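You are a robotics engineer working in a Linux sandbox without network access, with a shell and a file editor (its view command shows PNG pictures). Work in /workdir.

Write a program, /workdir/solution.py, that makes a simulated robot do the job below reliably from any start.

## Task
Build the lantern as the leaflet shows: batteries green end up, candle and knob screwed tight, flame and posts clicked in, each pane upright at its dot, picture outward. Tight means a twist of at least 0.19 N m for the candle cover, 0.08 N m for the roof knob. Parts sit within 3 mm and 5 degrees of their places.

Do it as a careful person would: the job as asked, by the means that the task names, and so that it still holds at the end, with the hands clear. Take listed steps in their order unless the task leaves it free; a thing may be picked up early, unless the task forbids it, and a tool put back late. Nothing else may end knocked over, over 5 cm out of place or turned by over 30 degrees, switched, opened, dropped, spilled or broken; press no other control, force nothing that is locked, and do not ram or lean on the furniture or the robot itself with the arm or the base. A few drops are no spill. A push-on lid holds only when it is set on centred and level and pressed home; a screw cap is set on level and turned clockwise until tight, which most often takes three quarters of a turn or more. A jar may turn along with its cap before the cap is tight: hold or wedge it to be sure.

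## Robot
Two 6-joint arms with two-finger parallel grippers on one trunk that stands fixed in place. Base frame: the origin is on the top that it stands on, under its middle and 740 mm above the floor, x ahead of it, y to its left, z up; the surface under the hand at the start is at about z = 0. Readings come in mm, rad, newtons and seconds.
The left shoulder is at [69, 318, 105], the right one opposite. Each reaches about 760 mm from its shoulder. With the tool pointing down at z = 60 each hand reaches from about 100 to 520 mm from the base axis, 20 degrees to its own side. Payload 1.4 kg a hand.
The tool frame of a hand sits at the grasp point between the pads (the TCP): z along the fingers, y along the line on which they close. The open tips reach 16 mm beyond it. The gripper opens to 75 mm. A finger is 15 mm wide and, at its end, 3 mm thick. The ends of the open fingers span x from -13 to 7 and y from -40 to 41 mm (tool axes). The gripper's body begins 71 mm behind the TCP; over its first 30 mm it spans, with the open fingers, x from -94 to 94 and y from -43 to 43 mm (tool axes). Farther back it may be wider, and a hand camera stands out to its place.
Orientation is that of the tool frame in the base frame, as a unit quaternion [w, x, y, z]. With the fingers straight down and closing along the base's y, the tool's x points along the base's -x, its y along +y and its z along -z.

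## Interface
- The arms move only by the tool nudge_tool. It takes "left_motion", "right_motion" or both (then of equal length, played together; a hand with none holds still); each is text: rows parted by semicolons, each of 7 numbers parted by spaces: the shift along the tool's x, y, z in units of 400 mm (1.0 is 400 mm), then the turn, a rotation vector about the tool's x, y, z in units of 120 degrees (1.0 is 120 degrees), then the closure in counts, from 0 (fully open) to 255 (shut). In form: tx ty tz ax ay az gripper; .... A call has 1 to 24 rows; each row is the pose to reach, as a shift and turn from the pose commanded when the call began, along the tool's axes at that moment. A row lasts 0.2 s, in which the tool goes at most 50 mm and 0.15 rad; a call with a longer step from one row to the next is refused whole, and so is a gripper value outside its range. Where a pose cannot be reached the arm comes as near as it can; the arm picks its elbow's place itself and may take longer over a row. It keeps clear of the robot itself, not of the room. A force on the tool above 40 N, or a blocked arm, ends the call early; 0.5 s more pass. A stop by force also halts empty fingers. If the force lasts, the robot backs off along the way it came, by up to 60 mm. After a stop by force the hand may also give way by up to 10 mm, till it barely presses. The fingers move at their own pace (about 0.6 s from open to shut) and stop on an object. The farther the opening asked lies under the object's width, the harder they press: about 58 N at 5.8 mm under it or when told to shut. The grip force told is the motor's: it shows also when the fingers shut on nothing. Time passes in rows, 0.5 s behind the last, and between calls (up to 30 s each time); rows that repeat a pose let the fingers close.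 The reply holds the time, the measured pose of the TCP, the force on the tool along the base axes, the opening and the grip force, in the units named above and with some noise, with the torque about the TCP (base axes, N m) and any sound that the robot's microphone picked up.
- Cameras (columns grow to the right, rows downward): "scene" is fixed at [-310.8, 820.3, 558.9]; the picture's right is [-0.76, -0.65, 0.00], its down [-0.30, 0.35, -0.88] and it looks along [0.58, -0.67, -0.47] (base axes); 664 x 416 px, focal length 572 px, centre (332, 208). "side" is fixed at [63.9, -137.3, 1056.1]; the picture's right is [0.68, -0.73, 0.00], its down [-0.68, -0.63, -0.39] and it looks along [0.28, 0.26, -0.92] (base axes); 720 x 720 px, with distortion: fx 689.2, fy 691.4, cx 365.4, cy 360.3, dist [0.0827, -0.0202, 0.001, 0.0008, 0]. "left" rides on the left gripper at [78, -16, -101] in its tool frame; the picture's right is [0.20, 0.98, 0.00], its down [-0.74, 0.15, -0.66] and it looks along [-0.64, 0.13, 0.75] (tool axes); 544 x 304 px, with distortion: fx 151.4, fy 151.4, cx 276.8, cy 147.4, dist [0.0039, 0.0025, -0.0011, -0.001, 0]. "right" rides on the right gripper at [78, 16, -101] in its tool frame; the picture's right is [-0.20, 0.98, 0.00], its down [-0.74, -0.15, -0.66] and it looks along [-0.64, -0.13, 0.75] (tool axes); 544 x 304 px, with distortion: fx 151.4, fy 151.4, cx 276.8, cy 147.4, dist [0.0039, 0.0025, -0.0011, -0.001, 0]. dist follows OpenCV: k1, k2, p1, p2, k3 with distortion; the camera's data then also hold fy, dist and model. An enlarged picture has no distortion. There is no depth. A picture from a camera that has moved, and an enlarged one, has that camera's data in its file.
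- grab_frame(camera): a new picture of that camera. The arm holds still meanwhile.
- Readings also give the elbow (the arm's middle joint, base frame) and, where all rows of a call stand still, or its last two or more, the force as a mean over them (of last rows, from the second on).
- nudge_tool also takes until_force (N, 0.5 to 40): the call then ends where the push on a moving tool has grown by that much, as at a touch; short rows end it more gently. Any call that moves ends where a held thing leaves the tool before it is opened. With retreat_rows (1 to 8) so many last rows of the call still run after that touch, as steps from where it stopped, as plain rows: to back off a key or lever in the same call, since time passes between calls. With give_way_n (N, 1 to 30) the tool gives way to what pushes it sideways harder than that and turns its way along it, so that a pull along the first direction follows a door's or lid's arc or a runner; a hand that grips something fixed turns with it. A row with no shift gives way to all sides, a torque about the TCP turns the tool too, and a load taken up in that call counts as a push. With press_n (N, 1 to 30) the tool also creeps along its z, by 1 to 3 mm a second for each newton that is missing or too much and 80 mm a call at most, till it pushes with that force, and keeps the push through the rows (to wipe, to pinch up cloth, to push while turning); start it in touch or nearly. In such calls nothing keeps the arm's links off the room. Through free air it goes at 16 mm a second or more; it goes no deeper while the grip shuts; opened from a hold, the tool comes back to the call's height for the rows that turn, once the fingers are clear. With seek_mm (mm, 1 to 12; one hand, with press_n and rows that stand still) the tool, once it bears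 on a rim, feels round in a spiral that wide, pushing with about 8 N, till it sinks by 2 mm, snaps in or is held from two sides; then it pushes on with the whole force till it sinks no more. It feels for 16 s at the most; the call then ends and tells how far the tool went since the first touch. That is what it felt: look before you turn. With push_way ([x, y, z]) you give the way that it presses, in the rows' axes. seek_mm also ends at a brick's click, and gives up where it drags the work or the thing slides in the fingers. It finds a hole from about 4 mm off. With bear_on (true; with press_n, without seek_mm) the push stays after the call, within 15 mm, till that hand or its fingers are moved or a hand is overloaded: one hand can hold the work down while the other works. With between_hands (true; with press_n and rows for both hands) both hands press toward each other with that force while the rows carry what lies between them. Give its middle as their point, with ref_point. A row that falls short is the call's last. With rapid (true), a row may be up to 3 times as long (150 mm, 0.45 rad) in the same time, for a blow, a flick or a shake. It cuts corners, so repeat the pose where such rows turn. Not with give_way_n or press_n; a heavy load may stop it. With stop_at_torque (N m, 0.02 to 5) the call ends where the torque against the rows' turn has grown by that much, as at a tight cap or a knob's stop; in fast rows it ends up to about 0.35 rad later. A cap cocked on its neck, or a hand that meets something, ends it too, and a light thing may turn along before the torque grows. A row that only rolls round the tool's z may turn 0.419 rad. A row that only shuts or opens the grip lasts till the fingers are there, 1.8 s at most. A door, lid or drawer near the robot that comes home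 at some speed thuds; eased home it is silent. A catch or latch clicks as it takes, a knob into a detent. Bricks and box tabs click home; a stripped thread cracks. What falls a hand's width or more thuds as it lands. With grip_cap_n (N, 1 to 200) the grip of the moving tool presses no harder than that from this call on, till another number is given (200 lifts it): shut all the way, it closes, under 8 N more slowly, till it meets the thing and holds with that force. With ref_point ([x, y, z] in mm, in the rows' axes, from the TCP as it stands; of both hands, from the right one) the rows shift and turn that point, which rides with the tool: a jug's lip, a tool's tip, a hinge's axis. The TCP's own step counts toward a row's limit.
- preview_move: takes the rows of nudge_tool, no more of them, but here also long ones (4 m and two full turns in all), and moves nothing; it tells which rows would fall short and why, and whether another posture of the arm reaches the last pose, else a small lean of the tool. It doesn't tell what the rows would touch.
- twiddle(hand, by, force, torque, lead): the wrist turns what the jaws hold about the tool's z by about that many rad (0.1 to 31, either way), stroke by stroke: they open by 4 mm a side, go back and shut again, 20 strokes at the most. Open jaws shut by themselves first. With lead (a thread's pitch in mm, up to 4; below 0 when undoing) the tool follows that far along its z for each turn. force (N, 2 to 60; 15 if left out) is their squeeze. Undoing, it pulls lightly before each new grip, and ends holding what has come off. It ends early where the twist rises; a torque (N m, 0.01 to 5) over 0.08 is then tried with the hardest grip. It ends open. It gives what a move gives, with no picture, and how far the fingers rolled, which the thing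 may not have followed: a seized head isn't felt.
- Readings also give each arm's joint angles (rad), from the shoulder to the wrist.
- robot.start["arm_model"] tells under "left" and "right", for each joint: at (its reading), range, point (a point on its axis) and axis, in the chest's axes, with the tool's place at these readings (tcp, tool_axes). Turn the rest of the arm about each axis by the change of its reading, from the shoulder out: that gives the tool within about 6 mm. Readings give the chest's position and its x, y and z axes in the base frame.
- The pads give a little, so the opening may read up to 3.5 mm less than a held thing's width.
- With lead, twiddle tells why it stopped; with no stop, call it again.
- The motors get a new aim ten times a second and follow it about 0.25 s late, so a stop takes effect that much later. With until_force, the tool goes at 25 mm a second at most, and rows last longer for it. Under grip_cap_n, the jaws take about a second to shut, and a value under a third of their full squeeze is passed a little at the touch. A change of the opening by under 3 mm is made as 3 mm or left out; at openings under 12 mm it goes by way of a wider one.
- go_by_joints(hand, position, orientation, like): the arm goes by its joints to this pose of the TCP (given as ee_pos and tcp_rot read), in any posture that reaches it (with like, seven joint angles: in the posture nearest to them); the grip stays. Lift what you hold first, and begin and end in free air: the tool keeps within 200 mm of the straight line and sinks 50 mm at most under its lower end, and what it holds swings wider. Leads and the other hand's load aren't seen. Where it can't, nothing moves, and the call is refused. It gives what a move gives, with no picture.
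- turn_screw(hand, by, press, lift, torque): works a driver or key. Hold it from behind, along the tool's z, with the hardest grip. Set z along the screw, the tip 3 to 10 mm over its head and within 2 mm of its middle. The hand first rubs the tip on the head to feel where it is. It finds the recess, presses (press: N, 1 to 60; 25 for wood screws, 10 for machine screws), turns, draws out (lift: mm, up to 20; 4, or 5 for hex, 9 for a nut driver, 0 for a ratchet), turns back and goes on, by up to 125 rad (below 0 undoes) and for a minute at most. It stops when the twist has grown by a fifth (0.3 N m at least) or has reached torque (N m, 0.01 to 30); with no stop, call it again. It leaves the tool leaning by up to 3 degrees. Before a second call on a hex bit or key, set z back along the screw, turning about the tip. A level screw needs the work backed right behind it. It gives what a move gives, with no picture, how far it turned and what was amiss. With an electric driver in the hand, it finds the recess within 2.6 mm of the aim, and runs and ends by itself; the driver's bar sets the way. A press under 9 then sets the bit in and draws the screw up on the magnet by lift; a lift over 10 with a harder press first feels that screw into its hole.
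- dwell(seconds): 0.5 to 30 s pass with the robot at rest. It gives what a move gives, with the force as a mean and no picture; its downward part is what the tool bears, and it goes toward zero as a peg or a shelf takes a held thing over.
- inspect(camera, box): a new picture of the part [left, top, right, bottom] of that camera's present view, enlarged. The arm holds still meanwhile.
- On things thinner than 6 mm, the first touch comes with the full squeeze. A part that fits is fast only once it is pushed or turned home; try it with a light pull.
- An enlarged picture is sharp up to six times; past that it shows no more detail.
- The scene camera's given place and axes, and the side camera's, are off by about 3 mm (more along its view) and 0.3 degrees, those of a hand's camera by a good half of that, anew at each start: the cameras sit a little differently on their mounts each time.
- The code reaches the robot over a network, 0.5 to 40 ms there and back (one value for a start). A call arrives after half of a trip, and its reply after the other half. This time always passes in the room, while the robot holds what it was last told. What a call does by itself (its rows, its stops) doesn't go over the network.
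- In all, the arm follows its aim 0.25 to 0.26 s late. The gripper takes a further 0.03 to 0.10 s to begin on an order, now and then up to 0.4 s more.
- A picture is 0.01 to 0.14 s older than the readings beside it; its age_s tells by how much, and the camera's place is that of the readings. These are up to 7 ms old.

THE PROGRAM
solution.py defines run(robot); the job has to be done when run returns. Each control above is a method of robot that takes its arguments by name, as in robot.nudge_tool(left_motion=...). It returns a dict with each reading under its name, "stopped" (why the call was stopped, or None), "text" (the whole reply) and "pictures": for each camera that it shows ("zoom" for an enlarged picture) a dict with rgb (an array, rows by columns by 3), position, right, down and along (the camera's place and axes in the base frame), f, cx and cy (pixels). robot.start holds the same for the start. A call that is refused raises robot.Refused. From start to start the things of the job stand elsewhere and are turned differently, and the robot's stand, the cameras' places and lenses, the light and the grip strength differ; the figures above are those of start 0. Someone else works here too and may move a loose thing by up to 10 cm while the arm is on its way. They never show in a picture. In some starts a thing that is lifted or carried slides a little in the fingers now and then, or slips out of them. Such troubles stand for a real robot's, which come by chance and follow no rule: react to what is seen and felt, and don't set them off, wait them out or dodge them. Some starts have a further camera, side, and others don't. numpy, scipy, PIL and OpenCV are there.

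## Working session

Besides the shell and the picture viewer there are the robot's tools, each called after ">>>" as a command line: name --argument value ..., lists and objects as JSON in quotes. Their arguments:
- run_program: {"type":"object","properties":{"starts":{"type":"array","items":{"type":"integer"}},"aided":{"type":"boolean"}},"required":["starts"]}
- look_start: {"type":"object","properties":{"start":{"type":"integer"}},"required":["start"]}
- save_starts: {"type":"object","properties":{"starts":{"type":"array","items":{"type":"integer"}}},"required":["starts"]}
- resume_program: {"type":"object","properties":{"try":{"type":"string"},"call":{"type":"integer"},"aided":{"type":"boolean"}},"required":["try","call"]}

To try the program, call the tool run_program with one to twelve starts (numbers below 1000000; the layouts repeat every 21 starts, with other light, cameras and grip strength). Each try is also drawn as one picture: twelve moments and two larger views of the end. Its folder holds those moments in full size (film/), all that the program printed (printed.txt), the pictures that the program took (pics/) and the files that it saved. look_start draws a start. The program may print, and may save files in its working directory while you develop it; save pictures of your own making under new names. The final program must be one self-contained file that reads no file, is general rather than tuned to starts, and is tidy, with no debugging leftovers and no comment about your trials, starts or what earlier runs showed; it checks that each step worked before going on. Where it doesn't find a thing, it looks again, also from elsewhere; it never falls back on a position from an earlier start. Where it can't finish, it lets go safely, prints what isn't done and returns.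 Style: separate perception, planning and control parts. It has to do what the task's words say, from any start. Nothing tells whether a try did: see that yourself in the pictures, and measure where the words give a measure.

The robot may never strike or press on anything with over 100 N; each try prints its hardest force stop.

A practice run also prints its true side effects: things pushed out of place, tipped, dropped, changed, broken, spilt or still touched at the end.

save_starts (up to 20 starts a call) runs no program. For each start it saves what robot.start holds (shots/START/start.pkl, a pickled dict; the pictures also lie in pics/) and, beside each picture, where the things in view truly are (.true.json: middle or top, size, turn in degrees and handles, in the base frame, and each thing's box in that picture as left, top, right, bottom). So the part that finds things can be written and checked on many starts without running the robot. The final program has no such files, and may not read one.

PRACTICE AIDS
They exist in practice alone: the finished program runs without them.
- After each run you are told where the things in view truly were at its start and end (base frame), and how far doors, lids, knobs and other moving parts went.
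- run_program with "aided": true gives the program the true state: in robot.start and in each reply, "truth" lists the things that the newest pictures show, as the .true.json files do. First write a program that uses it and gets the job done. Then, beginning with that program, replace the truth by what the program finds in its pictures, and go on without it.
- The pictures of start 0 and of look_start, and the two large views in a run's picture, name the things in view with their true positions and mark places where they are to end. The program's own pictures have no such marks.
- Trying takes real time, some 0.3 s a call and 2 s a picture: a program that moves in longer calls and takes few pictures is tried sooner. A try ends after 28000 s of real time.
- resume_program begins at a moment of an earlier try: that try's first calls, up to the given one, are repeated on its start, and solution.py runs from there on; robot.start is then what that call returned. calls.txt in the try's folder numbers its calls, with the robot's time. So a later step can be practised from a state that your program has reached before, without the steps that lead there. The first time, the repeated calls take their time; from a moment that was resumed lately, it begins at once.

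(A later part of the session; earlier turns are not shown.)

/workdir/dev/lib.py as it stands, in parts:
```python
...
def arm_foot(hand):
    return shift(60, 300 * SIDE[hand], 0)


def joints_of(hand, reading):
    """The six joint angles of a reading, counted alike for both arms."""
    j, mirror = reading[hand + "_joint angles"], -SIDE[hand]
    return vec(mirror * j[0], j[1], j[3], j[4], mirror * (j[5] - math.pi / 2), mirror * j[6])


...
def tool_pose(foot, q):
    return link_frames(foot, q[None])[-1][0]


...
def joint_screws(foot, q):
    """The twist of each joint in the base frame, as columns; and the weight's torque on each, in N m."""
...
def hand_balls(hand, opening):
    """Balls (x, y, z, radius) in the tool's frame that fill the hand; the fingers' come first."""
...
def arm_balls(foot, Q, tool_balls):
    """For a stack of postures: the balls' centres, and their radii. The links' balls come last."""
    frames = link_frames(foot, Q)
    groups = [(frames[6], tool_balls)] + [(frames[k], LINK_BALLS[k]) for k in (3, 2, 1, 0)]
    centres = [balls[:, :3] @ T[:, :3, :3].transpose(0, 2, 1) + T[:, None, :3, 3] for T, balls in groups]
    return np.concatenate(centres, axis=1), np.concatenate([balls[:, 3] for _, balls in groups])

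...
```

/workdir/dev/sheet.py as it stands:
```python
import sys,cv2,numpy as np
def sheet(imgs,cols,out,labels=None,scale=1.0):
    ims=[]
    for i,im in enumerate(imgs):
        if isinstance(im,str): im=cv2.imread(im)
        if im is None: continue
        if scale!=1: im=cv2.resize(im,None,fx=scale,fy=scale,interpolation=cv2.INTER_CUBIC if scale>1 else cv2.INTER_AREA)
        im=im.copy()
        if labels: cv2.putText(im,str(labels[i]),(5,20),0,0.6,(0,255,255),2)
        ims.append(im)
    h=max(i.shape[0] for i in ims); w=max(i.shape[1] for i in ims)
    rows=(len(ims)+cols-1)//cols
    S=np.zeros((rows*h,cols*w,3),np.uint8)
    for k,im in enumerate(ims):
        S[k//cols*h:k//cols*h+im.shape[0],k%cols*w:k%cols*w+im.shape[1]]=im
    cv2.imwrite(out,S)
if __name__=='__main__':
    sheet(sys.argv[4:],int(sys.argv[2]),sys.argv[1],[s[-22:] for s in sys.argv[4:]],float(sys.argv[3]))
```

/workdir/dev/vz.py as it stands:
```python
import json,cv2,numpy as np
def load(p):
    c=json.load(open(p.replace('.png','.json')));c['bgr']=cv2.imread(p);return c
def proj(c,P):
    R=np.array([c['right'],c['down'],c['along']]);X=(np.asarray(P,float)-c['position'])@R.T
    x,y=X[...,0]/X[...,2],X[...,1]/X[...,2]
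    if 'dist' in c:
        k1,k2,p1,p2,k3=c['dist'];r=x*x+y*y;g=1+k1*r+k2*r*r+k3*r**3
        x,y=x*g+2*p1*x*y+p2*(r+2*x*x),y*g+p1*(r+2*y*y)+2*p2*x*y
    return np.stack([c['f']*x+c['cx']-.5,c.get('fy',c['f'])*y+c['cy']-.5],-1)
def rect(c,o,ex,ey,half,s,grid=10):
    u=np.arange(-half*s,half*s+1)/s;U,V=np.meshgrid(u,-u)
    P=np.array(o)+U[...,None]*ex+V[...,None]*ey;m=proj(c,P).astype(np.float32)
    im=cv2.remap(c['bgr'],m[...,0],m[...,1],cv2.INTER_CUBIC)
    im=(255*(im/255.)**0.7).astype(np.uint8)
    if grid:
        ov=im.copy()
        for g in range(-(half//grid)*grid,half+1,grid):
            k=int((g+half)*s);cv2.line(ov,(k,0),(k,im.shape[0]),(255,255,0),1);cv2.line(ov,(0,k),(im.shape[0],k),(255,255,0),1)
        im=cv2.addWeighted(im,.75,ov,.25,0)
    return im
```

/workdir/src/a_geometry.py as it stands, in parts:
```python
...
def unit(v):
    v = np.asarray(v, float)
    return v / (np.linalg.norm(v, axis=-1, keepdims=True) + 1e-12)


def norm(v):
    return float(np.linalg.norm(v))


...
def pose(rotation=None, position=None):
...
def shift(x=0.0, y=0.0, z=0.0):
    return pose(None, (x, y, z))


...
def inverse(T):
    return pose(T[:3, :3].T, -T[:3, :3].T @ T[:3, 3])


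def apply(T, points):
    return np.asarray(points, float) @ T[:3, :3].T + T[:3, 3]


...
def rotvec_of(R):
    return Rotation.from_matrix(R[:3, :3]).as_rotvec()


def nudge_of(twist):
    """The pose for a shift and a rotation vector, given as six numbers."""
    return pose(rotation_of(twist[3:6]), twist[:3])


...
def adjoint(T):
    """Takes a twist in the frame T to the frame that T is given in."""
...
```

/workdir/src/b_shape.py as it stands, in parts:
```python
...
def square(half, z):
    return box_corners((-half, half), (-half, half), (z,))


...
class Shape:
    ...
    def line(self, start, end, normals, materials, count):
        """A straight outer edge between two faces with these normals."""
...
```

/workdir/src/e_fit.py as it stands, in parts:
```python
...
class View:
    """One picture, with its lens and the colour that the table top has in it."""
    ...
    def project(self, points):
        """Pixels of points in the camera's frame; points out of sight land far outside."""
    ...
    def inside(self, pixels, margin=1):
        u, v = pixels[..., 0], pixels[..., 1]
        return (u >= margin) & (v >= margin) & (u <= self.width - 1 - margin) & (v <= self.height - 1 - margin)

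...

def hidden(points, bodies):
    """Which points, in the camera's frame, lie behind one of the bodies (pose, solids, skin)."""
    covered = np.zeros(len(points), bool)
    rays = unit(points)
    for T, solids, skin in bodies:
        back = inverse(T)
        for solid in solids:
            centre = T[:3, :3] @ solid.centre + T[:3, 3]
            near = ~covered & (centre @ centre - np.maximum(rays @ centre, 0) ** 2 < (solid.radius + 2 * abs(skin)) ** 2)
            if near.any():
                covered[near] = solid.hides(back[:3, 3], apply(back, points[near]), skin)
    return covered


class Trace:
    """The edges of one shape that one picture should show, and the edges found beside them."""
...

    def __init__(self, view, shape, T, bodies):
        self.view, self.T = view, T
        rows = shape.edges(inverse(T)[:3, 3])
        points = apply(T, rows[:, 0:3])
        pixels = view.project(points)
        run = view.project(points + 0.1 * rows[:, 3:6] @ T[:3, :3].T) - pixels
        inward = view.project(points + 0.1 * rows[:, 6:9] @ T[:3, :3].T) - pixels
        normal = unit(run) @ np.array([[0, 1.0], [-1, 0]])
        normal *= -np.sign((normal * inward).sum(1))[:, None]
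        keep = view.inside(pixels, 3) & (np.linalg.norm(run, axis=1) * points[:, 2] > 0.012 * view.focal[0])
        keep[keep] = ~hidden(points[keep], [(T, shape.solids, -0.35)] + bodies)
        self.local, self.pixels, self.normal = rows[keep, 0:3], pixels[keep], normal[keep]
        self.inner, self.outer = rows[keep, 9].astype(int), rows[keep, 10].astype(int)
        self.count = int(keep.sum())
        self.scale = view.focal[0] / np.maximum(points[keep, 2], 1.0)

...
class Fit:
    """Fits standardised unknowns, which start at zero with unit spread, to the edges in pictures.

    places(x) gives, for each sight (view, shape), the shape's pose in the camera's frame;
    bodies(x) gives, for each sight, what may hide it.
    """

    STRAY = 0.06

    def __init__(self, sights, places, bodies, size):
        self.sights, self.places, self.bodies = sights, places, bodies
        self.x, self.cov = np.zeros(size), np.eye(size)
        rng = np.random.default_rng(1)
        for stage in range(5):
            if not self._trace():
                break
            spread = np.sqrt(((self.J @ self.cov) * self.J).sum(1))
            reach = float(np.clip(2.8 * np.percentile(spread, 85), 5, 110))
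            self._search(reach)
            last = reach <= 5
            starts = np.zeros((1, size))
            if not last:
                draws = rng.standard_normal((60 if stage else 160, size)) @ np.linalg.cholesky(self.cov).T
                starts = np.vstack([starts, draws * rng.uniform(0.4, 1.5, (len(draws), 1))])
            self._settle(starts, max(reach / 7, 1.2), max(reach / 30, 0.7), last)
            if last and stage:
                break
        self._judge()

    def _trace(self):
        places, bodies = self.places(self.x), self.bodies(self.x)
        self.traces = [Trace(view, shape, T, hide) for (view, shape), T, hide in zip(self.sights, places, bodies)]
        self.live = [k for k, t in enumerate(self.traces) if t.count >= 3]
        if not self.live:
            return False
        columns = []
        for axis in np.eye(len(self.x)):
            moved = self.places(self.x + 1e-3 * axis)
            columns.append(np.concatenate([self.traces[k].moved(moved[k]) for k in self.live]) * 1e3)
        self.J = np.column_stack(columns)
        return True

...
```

View /workdir/view/a.png

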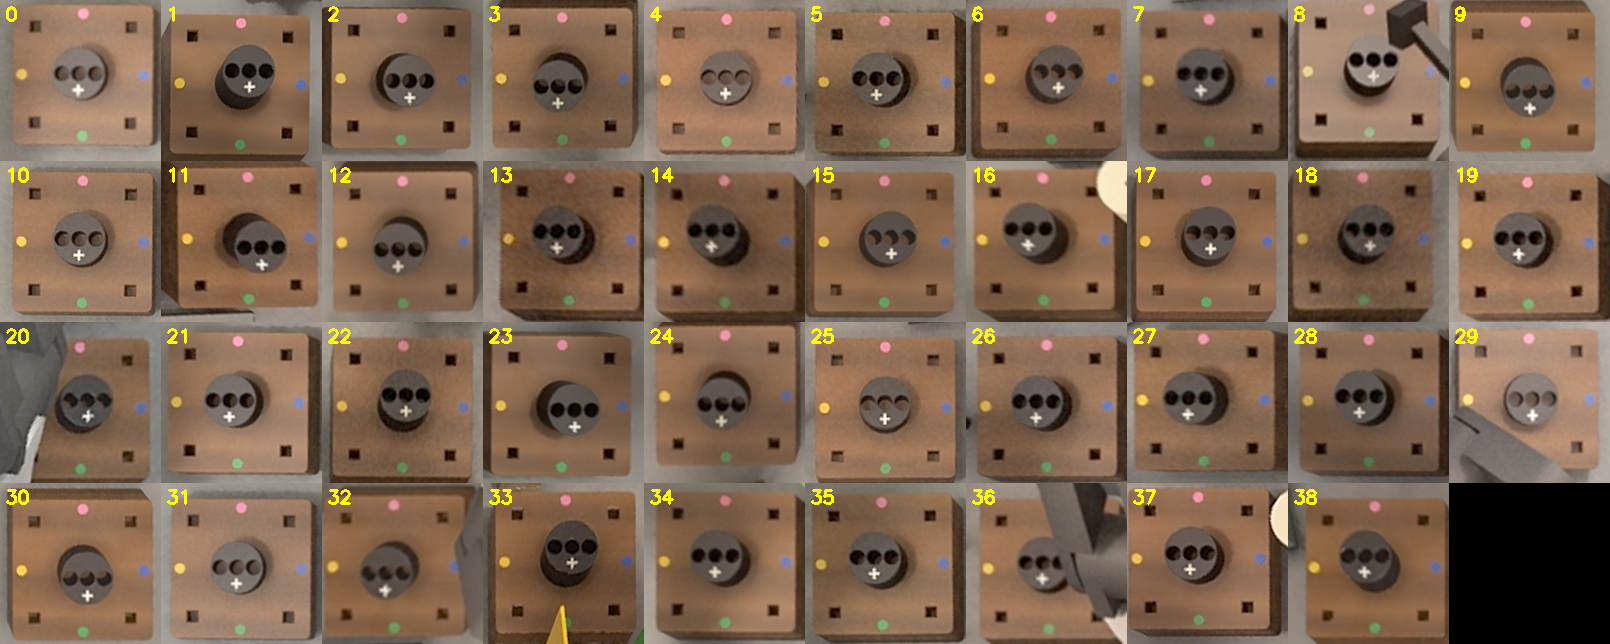

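```bash
cd /workdir && python3 - <<'E'
import sys,json;sys.path.insert(0,'dev')
from sheet import sheet
from vz import *
ims=[];lab=[]
for s in range(21):
    c=load(f'shots/{s}/pics/000_side.png')
    X,Y=np.meshgrid(np.arange(900,-150,-3.),np.arange(850,-850,-3.),indexing='ij');m=proj(c,np.stack([X,Y,0*X],-1)).astype(np.float32)
    im=cv2.remap(c['bgr'],m[...,0],m[...,1],cv2.INTER_LINEAR);ov=im.copy()
    for x in range(-100,900,100): cv2.line(ov,(0,int((900-x)/3)),(600,int((900-x)/3)),(0,0,255) if x==600 else (255,255,0),1)
    for y in range(-800,900,200): cv2.line(ov,(int((850-y)/3),0),(int((850-y)/3),400),(0,0,255) if y==0 else (255,255,0),1)
    ims.append(cv2.addWeighted(im,.7,ov,.3,0));lab.append(s)
sheet(ims[:12],3,'view/a.png',lab)
E
```

```text
(no output)
```

View /workdir/view/a.png

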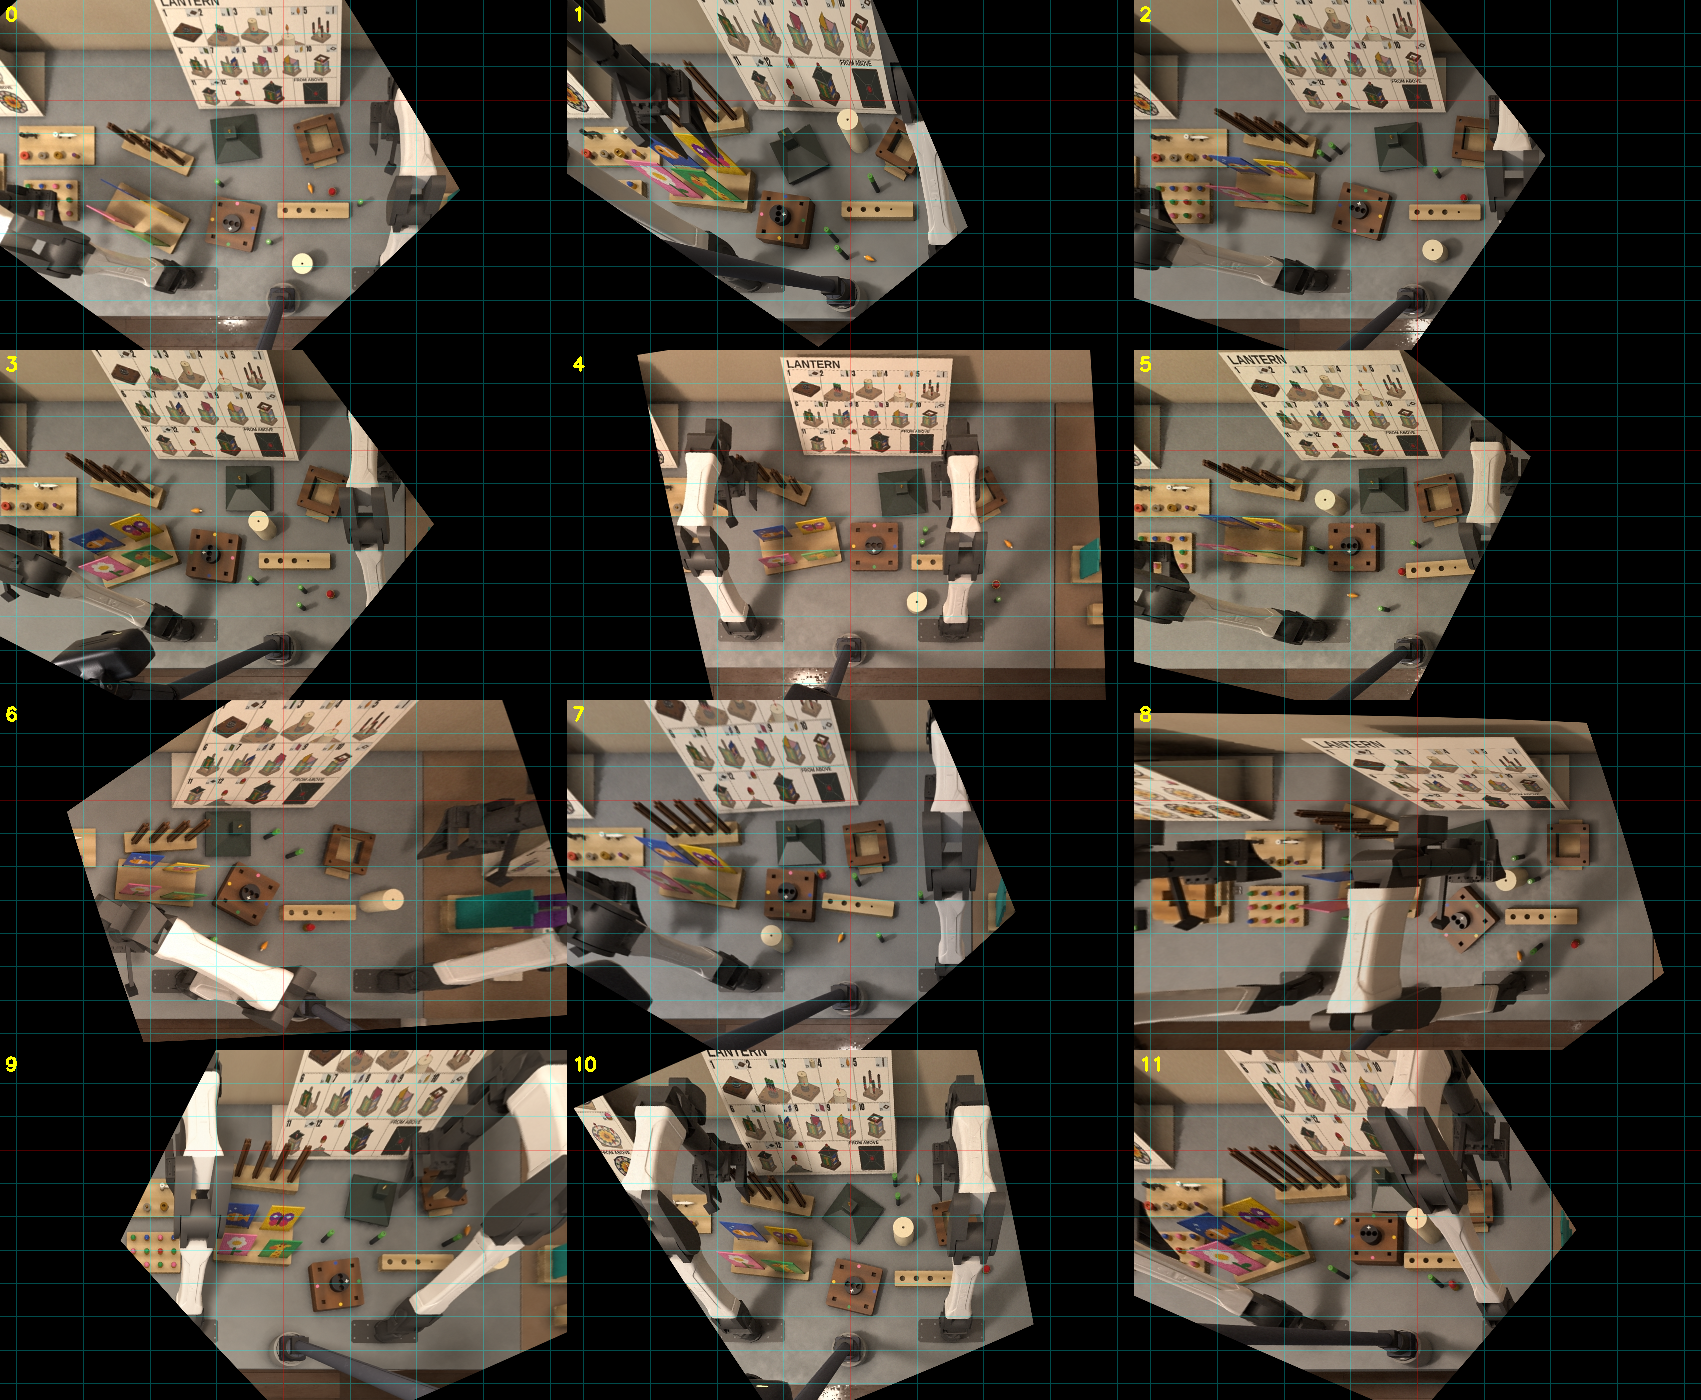

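```bash
cd /workdir && cut -c1-110 runs/008_start27/printed.txt | head -70
```

```text
0.0 [-2, 3, 5, -3, -2, -5] [-0.2, -0.0, -2.2] [0.0, 0.4, -1.0]
2.0 [-2, 1, 7, -5, -4, -5] [-0.3, -0.1, -2.0] [-0.2, -0.3, -0.2]
4.0 [-4, -1, 9, -7, -6, -7] [-0.1, -0.6, -1.8] [0.7, 1.2, -0.5]
6.0 [-4, -3, 11, -9, -8, -7] [-0.3, -0.5, -1.9] [-1.0, -0.1, -1.2]
8.0 [-3, 0, 1, 1, -2, -2] [0.0, -0.6, 0.1] [-3.1, -1.3, -1.9]
10.0 [-1, -4, 3, -1, -2, -4] [-0.2, -0.4, 0.4] [-0.8, -1.2, -0.7]
12.0 [-1, -6, 5, -3, -4, -4] [-0.3, -0.3, 0.4] [-1.2, 0.0, 0.3]
14.0 [-2, -8, 7, -7, -6, -5] [-0.2, -0.1, 0.5] [-0.5, 0.5, 1.7]
16.0 [0, 3, -3, 3, -1, 0] [-0.4, 0.4, 0.0] [-2.7, -1.3, -2.1]
18.0 [0, 1, -1, 1, -3, 0] [-0.5, 0.4, 0.3] [-1.8, -1.2, -0.5]
20.0 [-2, -1, 1, -1, -5, -2] [-0.4, -0.1, 0.6] [-0.5, -0.8, -0.7]
22.0 [-3, -5, 3, -3, -7, -2] [-0.3, -0.2, 0.7] [0.5, 0.1, -1.2]
24.0 [-3, -7, 5, -5, -7, -2] [-0.4, -0.3, 1.1] [3.5, 1.5, 2.0]
26.0 [-5, -9, 7, -7, -9, -4] [-0.3, -0.4, 1.2] [0.8, -0.7, -0.6]
28.0 [-3, -4, 2, 2, -10, -3] [-1.1, -0.1, 0.4] [-0.8, -0.6, -1.2]
30.0 [-5, -6, 4, 0, -12, -5] [-1.0, -0.6, 0.5] [-0.9, -0.9, -1.7]
32.0 [0, -3, 2, -1, -1, 2] [-0.6, -0.2, -0.1] [-2.4, -2.0, -1.0]
34.0 [-2, -5, 4, -3, -3, 0] [-0.8, -0.3, 0.1] [-1.2, -0.5, 0.0]
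36.0 [-3, -3, 6, -5, -5, -2] [-0.1, -0.5, -0.8] [-1.2, -0.9, 0.2]
38.0 [-3, -5, 8, -7, -7, -2] [-0.6, -0.2, -0.4] [-0.3, -0.6, -0.9]
40.0 [0, -6, 8, -5, -4, -4] [-1.0, 0.3, -0.3] [-1.3, 0.1, -1.1]
38.0 [1, -4, 1, 0, -2, -2] [-0.4, 0.1, 0.8] [-1.4, -0.7, -1.7]
36.0 [3, -2, -1, 2, 0, 0] [-0.5, 0.6, 0.6] [-1.2, -0.9, -0.7]
34.0 [3, 0, -3, 1, 2, 0] [0.1, 0.9, 0.4] [0.8, 0.7, 0.2]
32.0 [3, 2, -5, 3, 4, 0] [0.3, 0.7, 0.2] [-0.8, 0.0, 0.8]
30.0 [0, 4, -2, 1, -3, 4] [0.1, 0.8, -1.0] [2.6, 0.8, 0.8]
28.0 [2, 6, -4, 3, -1, 4] [0.1, 1.0, -1.2] [0.9, 1.0, 1.0]
26.0 [2, 8, -6, 5, 1, 6] [0.1, 1.0, -1.4] [0.6, 1.3, 0.2]
24.0 [4, 10, -8, 7, 3, 6] [0.2, 1.0, -1.6] [0.8, 0.0, 0.8]
22.0 [-1, 2, 3, -3, -2, -2] [0.2, -0.2, -1.6] [4.2, 2.7, 2.3]
20.0 [1, 6, 1, -1, 0, 2] [0.1, 0.4, -1.9] [1.8, 0.9, 0.5]
18.0 [3, 8, -1, 3, 2, 4] [0.0, 0.9, -2.1] [0.8, 0.2, -0.4]
16.0 [2, 8, -3, 3, 4, 2] [-0.1, 0.5, -2.2] [0.7, 1.0, 0.4]
14.0 [0, 1, 5, -3, 4, 2] [-0.1, -0.4, -2.0] [-2.7, -0.2, -1.6]
12.0 [4, 3, 3, -1, 6, 4] [-0.3, 0.2, -2.1] [0.6, 0.9, 0.1]
10.0 [1, 5, 1, 1, 7, 5] [0.5, -0.2, -2.0] [0.1, 0.3, -1.1]
8.0 [3, 7, -1, 3, 9, 7] [0.4, 0.3, -2.2] [-1.4, 0.4, -0.8]
6.0 [1, 0, 4, -2, 4, 0] [0.1, 0.3, -1.4] [-2.1, 0.2, -1.8]
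4.0 [3, 2, 2, 0, 6, 2] [0.1, 0.7, -1.5] [1.1, 0.0, -0.7]
2.0 [5, 4, 0, 2, 8, 4] [0.0, 1.2, -1.7] [0.6, -0.2, 0.2]
-25.0 [4, 5, -6, 8, 5, 8] [-0.4, 0.9, -0.4] [0.6, 0.0, -0.9]
0.0 [-5, -4, 5, -2, -2, -3] [-0.1, -1.9, 0.1] [-5.0, -0.9, -4.3]
-25.0 [1, 4, -1, 1, 3, 5] [0.4, 0.1, -1.1] [2.2, 1.2, 1.4]
0.0 [-5, -2, 2, 2, -4, -3] [-0.5, -1.5, 0.4] [-4.7, -1.1, -3.7]
-25.0 [1, 2, 5, -3, 2, 0] [-0.1, -0.5, -2.0] [-2.0, 0.9, -1.0]
0.0 [-2, 3, -4, 4, -4, -5] [0.1, -0.2, 0.4] [-1.2, -0.9, -1.5]
-25.0 [1, 5, -4, 2, 0, 0] [0.5, 0.0, -0.9] [2.8, 1.9, 0.9]
0.0 [-3, -6, 3, -5, -6, -8] [0.2, -0.2, 1.3] [-3.2, -1.9, -3.6]
0.0 [-3, -6, 5, -9, -8, -3] [0.2, 0.1, 1.0] [-0.9, -0.9, -1.3]
0.0 [-3, 1, -2, 2, -2, -1] [0.3, -0.5, 0.3] [2.8, 0.3, 1.6]
0.0 [-3, -4, 2, 2, -6, -5] [-0.6, -0.5, 0.4] [-1.2, -0.9, -1.7]
0.0 [-5, -9, 9, -10, -4, -6] [0.1, -1.4, 0.9] [-1.5, -1.3, -0.9]
0.0 [0, 3, -2, 2, 1, 2] [0.1, -0.0, -0.4] [-0.4, -1.1, -0.6]
0.0 [2, 1, 2, 2, 3, 1] [-0.4, 0.4, -0.7] [-1.2, -0.1, 0.2]
0.0 [0, 5, -2, 4, 1, -1] [0.1, -0.1, -1.2] [0.2, -0.5, -0.5]
0.0 [-2, -1, 2, 0, -2, 1] [-0.3, -0.3, -0.4] [-0.2, -0.6, -0.2]
0.0 [0, 1, -4, 4, -1, 2] [0.1, 0.2, 0.7] [1.1, -0.5, 1.2]
0.0 [2, -1, 3, -2, 1, 2] [-0.3, 0.5, -0.8] [4.5, 1.3, 1.8]
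```

```bash
cd /workdir && cat > src/f_belief.py <<'E'


# ============================================================================
# Perception: the belief about arms, cameras and things
# ============================================================================

class Thing:
    """Something with an uncertain pose on its parent: a hand, another thing, or the table (None)."""

    def __init__(self, kind, local, parent=None):
        self.kind, self.local, self.parent = kind, local, parent
        self.slot = None


def spreads(sideways=0.0, upward=0.0, tilt=0.0, yaw=0.0):
    return vec(sideways, sideways, upward, tilt, tilt, yaw)


class Belief:
    """One Kalman filter over the poses of all things and cameras, and the errors of the joints.

    A joint's error is the sum of: an offset, a bend under weight, play taken up by weight, play
    taken up by the last motion, and two leftovers that fade as the joint moves far or a little.
    """

    JOINT_SPREADS = np.array([[0.045] * 6, [0, 0.002, 0.002, 0.01, 0.01, 0], [0, 0.004, 0.004, 0.004, 0.003, 0.002],
                              [0.003, 0.001, 0.001, 0.001, 0.002, 0.002], [0.003] * 6, [0.001] * 6])
    FADES = {4: 0.4, 5: 0.015}

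    def __init__(self, start):
        self.x, self.P = np.zeros(0), np.zeros((0, 0))
        self.things, self.cameras, self.feet, self.fingers, self.joint_slots = [], {}, {}, {}, {}
        self.q, self.opening, self.lash, self.features = {}, {}, {}, {}
        for hand in HANDS:
            self.feet[hand] = self._enter(Thing(None, arm_foot(hand)), vec(7, 7, 5, 0.015, 0.015, 0.002))
            self.joint_slots[hand] = self._grow(self.JOINT_SPREADS.ravel())
            self.fingers[hand] = {side: self._enter(Thing(FINGER_KINDS[side], shift(), hand), spreads(0.15, 0.15, 0.002, 0.002))
                                  for side in (-1, 1)}
            self.q[hand], self.lash[hand] = joints_of(hand, start), np.zeros(6)
        self.read(start)
        for name, picture in start["pictures"].items():
            told = View(name, picture).told
            if name in HANDS:
                camera = Thing(None, inverse(tool_pose(arm_foot(name), self.q[name])) @ told, name)
                self.cameras[name] = self._enter(camera, vec(2, 2, 2.5, 0.005, 0.005, 0.005))
            else:
                self.cameras[name] = self._enter(Thing(None, told), vec(3, 3, 5, 0.005, 0.005, 0.005))

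    def _grow(self, spread):
        slot = slice(len(self.x), len(self.x) + len(spread))
        self.x = np.concatenate([self.x, np.zeros(len(spread))])
        self.P = np.pad(self.P, (0, len(spread)))
        self.P[slot, slot] = np.diag(np.square(spread))
        return slot

    def _enter(self, thing, spread):
        thing.slot = self._grow(spread)
        return thing

    def add(self, kind, T, spread, parent=None):
        thing = self._enter(Thing(kind, T), np.zeros(6))
        self.things.append(thing)
        self.put(thing, T, spread, parent)
        return thing

    def read(self, reading, approach=None):
        """Takes in the arms' readings; approach holds, by hand, the posture that the arm last came from."""
        for hand in HANDS:
            for q in ([approach[hand]] if approach and hand in approach else []) + [joints_of(hand, reading)]:
                self._turn_joints(hand, q)
            self.features[hand] = self._features(hand, self.q[hand])
            self.opening[hand] = float(reading[hand + "_width"])
            for side, finger in self.fingers[hand].items():
                finger.local = shift(0, side * self.opening[hand] / 2, 0)

    def _turn_joints(self, hand, q):
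        travel = q - self.q[hand]
        self.q[hand], self.lash[hand] = q, np.clip(self.lash[hand] + travel / 0.003, -1, 1)
        for row, fade in self.FADES.items():
            at = self.joint_slots[hand].start + 6 * row + np.arange(6)
            kept = np.exp(-np.abs(travel) / fade)
            self.x[at] *= kept
            self.P[at] *= kept[:, None]
            self.P[:, at] *= kept
            self.P[at, at] += (1 - kept ** 2) * self.JOINT_SPREADS[row] ** 2

    def _features(self, hand, q, kept=(1.0, 1.0)):
        torque = joint_screws(arm_foot(hand), q)[1]
        terms = np.ones(6), torque, np.tanh(torque / 0.05), self.lash[hand], np.ones(6) * kept[0], np.ones(6) * kept[1]
        return np.hstack([np.diag(term) for term in terms])

    def joint_error(self, hand, q=None):
        """True less read angles: now, or as expected in another read posture."""
        features = self.features[hand]
        if q is not None:
            features = self._features(hand, q, [np.exp(-np.abs(q - self.q[hand]) / fade) for fade in self.FADES.values()])
        return features @ self.x[self.joint_slots[hand]]

    def posture(self, hand):
        return self.q[hand] + self.joint_error(hand)

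    def reading_for(self, hand, posture):
        return posture - self.joint_error(hand, posture - self.joint_error(hand, posture - self.joint_error(hand)))

    def frame(self, node, x=None):
        """The pose of a thing or of a hand's tool in the base frame, for this state."""
        x = self.x if x is None else x
        if node is None:
            return np.eye(4)
        if node in HANDS:
            return tool_pose(self.frame(self.feet[node], x), self.q[node] + self.features[node] @ x[self.joint_slots[node]])
        return self.frame(node.parent, x) @ node.local @ nudge_of(x[node.slot])

    def foot(self, hand):
        return self.frame(self.feet[hand])

    def held(self, hand):
        return next((thing for thing in self.things if thing.parent == hand), None)

    def _slope(self, node):
        """How the node's frame moves with the state, as twists in the base frame."""
        if node is None:
            return np.zeros((6, len(self.x)))
        if node in HANDS:
            J = self._slope(self.feet[node])
            J[:, self.joint_slots[node]] = joint_screws(self.foot(node), self.posture(node))[0] @ self.features[node]
        else:
            J = self._slope(node.parent)
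            J[:, node.slot] = adjoint(self.frame(node))
        return J

    def slope(self, node, other, at):
        """How the node moves against the other with the state, as twists in the frame at."""
        return adjoint(inverse(at)) @ (self._slope(node) - self._slope(other))

    def doubt(self, node, other, point):
        """The spread of a point of the node against the other, along the base axes and about them."""
        G = self.slope(node, other, shift(*point))
        return np.sqrt(np.maximum(np.diag(G @ self.P @ G.T), 0))

    def put(self, thing, T, spread, parent=None, axes=None):
        """Forgets where a thing was; it is now at T, with this spread along the given axes."""
        thing.parent, thing.local = parent, inverse(self.frame(parent)) @ T
        self.x[thing.slot], self.P[thing.slot], self.P[:, thing.slot] = 0, 0, 0
        self.loosen(thing, spread, axes)

    def loosen(self, thing, spread, axes=None):
        """Allows for a thing having moved by this much, along the base axes or along and about given ones."""
        T = self.frame(thing)
        A = adjoint(inverse(T) @ (pose(None, T[:3, 3]) if axes is None else axes)) * spread
        self.P[thing.slot, thing.slot] += A @ A.T

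    def hand_over(self, thing, parent):
        """Lets a thing ride on another parent from where it is."""
        T = self.frame(thing)
        F = np.eye(len(self.x))
        F[thing.slot] = self.slope(thing, parent, T)
        self.P = F @ self.P @ F.T
        thing.parent, thing.local, self.x[thing.slot] = parent, inverse(self.frame(parent)) @ T, 0

    def pin(self, thing, other, T, spread):
        """Takes in that a thing is at T against the other, with this spread (infinite where unknown)."""
        known = np.isfinite(spread)
        here = self.frame(thing)
        at = pose(T[:3, :3], here[:3, 3])
        miss = np.concatenate([T[:3, :3].T @ (T[:3, 3] - here[:3, 3]), -rotvec_of(inverse(T) @ here)])
        G = self.slope(thing, other, at)[known]
        K = np.linalg.solve(G @ self.P @ G.T + np.diag(spread[known] ** 2), G @ self.P).T
        self.correct(K @ miss[known], K @ G @ self.P)

    def correct(self, change, gain):
        self.x = self.x + change
        self.P = self.P - (gain + gain.T) / 2
        for thing in self.things:
            thing.local, self.x[thing.slot] = thing.local @ nudge_of(self.x[thing.slot]), 0

    def balls(self, hand):
        """The balls that fill an arm as it stands."""
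        centres, radii = arm_balls(self.foot(hand), self.posture(hand)[None], hand_balls(hand, self.opening[hand]))
        return centres[0], radii
E
cat > src/g_eyes.py <<'E'


# ============================================================================
# Perception: looking at things
# ============================================================================

def behind_balls(points, centres, radii):
    """Which points, in a camera's frame, lie behind one of the balls."""
    lengths = np.linalg.norm(points, axis=1)[:, None]
    nearest = np.clip(points @ centres.T / lengths, 0, lengths)
    return ((centres ** 2).sum(1) - 2 * nearest * (points @ centres.T / lengths) + nearest ** 2 < radii ** 2).any(1)


class Eyes:
    """Takes pictures and corrects the belief by them."""

    ENOUGH = 0.42
    BLUR = vec(0.08, 0.08, 0.08, 0.0015, 0.0015, 0.0015)

    def __init__(self, robot, belief):
        self.robot, self.belief = robot, belief
        self.lenses = {name: View(name, picture) for name, picture in robot.start["pictures"].items()}

    def eye(self, camera):
        return self.belief.frame(self.belief.cameras[camera])

    def whole(self, camera):
        return View(camera, self.robot.grab_frame(camera=camera)["pictures"][camera], self.lenses[camera].grey)

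    def part(self, camera, box):
        reply = self.robot.inspect(camera=camera, box=[int(round(v)) for v in box])
        return View(camera, reply["pictures"]["zoom"], self.lenses[camera].grey)

    def close_up(self, camera, points, margin):
        """An enlarged picture of these points and so many mm around them; None if they are out of view."""
        lens, local = self.lenses[camera], apply(inverse(self.eye(camera)), points)
        pixels = lens.project(local)
        seen = lens.inside(pixels, 4)
        if not seen.any():
            return None
        size = vec(lens.width, lens.height)
        border = margin * lens.focal[0] / local[seen, 2].min()
        low, high = pixels[seen].min(0) - border, pixels[seen].max(0) + border
        half = size / 2 * np.clip(((high - low) / size).max(), 1 / 6, 1)
        middle = np.clip((low + high) / 2, half, size - half)
        return self.part(camera, np.concatenate([middle - half, middle + half]))

    def screens(self, camera, but=None, x=None):
        """What may hide something from a camera: bodies in its frame, and the arms' balls."""
        belief = self.belief
        back = inverse(belief.frame(belief.cameras[camera], x))
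        things = belief.things + [finger for hand in HANDS for finger in belief.fingers[hand].values()]
        bodies = {thing: (back @ belief.frame(thing, x), thing.kind.shape.solids, thing.kind.skin) for thing in things}
        bodies.update({hand: (back @ belief.frame(hand, x), PALM, 2.0) for hand in HANDS})
        centres, radii = (np.concatenate(a) for a in zip(*([b[-COARSE_BALLS:] for b in belief.balls(hand)] for hand in HANDS)))
        centres = apply(back, centres)
        outside = np.linalg.norm(centres, axis=1) > radii + 3
        return bodies, (centres[outside], radii[outside])

    def sees(self, camera, points, but=()):
        """Which of these points a camera has in view."""
        local = apply(inverse(self.eye(camera)), points)
        bodies, balls = self.screens(camera)
        covered = hidden(local, [body for thing, body in bodies.items() if thing not in but], balls)
        return self.lenses[camera].inside(self.lenses[camera].project(local), 4) & ~covered

    def study(self, view, things, commit=True):
        """Corrects the belief by a picture. Tells for each thing in view the share of its edges that were found."""
        shares, things = {}, list(things)
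        if view is None:
            return shares
        while things:
            fit, K = self.fit(view, things)
            seen = {t: share for t, share, count in zip(things, fit.support, fit.counts) if count >= 8}
            shares.update(seen)
            if not seen:
                break
            worst = min(seen, key=seen.get)
            if seen[worst] >= self.ENOUGH:
                if commit:
                    self.belief.correct(K @ fit.x, K @ (np.eye(len(fit.x)) - fit.cov) @ K.T)
                break
            things = [t for t in seen if t is not worst]
        return shares

    def fit(self, view, things):
        """Fits things to a picture. Gives the fit, and how the state follows from its unknowns."""
        belief, camera = self.belief, self.belief.cameras[view.camera]
        middles = [shift(*t.kind.middle) for t in things]
        weight = np.tile(vec(1, 1, 1, 50, 50, 50), len(things))
        G = np.vstack([belief.slope(t, camera, belief.frame(t) @ M) for t, M in zip(things, middles)]) * weight[:, None]
        blur = (np.tile(self.BLUR, len(things)) * weight) ** 2
        values, vectors = np.linalg.eigh(G @ belief.P @ G.T + np.diag(blur))
        standard = vectors / np.sqrt(values)
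        K, B = belief.P @ G.T @ standard, (blur / weight)[:, None] * standard

        def places(u):
            x = belief.x + K @ u
            back = inverse(belief.frame(camera, x))
            return [back @ belief.frame(t, x) @ M @ nudge_of(b) @ inverse(M) for t, M, b in zip(things, middles, (B @ u).reshape(-1, 6))]

        def screens(u):
            bodies, balls = self.screens(view.camera, x=belief.x + K @ u)
            return [([body for other, body in bodies.items() if other is not t], balls) for t in things]

        return Fit([(view, t.kind.shape) for t in things], places, screens, len(values)), K

    def look(self, cameras, things, points, margin=14):
        """Studies a close-up of these points from each camera that has them in view; tells the best shares."""
        best = {}
        for camera in cameras:
            if camera in self.lenses and self.sees(camera, points, but=things).any():
                for thing, share in self.study(self.close_up(camera, points, margin), things).items():
                    best[thing] = max(best.get(thing, 0), share)
        return best
E
python3 - <<'E'
p='/workdir/src/e_fit.py';s=open(p).read()
s=s.replace('''def hidden(points, bodies):
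    """Which points, in the camera's frame, lie behind one of the bodies (pose, solids, skin)."""
    covered = np.zeros(len(points), bool)
    rays = unit(points)
''','''def hidden(points, bodies, balls):
    """Which points, in the camera's frame, lie behind one of the bodies (pose, solids, skin) or balls."""
    rays, (centres, radii) = unit(points), balls
    ahead = rays @ centres.T
    nearest = np.clip(ahead, 0, np.linalg.norm(points, axis=1)[:, None])
    covered = ((centres ** 2).sum(1) - 2 * nearest * ahead + nearest ** 2 < radii ** 2).any(1)
''')
s=s.replace('''    def __init__(self, view, shape, T, bodies):''','''    def __init__(self, view, shape, T, bodies, balls):''')
s=s.replace("[(T, shape.solids, -0.35)] + bodies)","[(T, shape.solids, -0.35)] + bodies, balls)")
s=s.replace("Trace(view, shape, T, hide) for","Trace(view, shape, T, *hide) for")
s=s.replace("bodies(x) gives, for each sight, what may hide it.","screens(x) gives, for each sight, the bodies and the balls that may hide it.")
s=s.replace("def __init__(self, sights, places, bodies, size):\n        self.sights, self.places, self.bodies = sights, places, bodies","def __init__(self, sights, places, screens, size):\n        self.sights, self.places, self.screens = sights, places, screens")
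s=s.replace("places, bodies = self.places(self.x), self.bodies(self.x)","places, screens = self.places(self.x), self.screens(self.x)").replace("zip(self.sights, places, bodies)]","zip(self.sights, places, screens)]")
open(p,'w').write(s)
p='/workdir/src/g_eyes.py';s=open(p).read()
a=s.index('def behind_balls');b=s.index('class Eyes')
s=s[:a]+s[b:]
s=s.replace("def screens(self, camera, but=None, x=None)","def screens(self, camera, x=None)")
open(p,'w').write(s)
E
```

```text
(no output)
```

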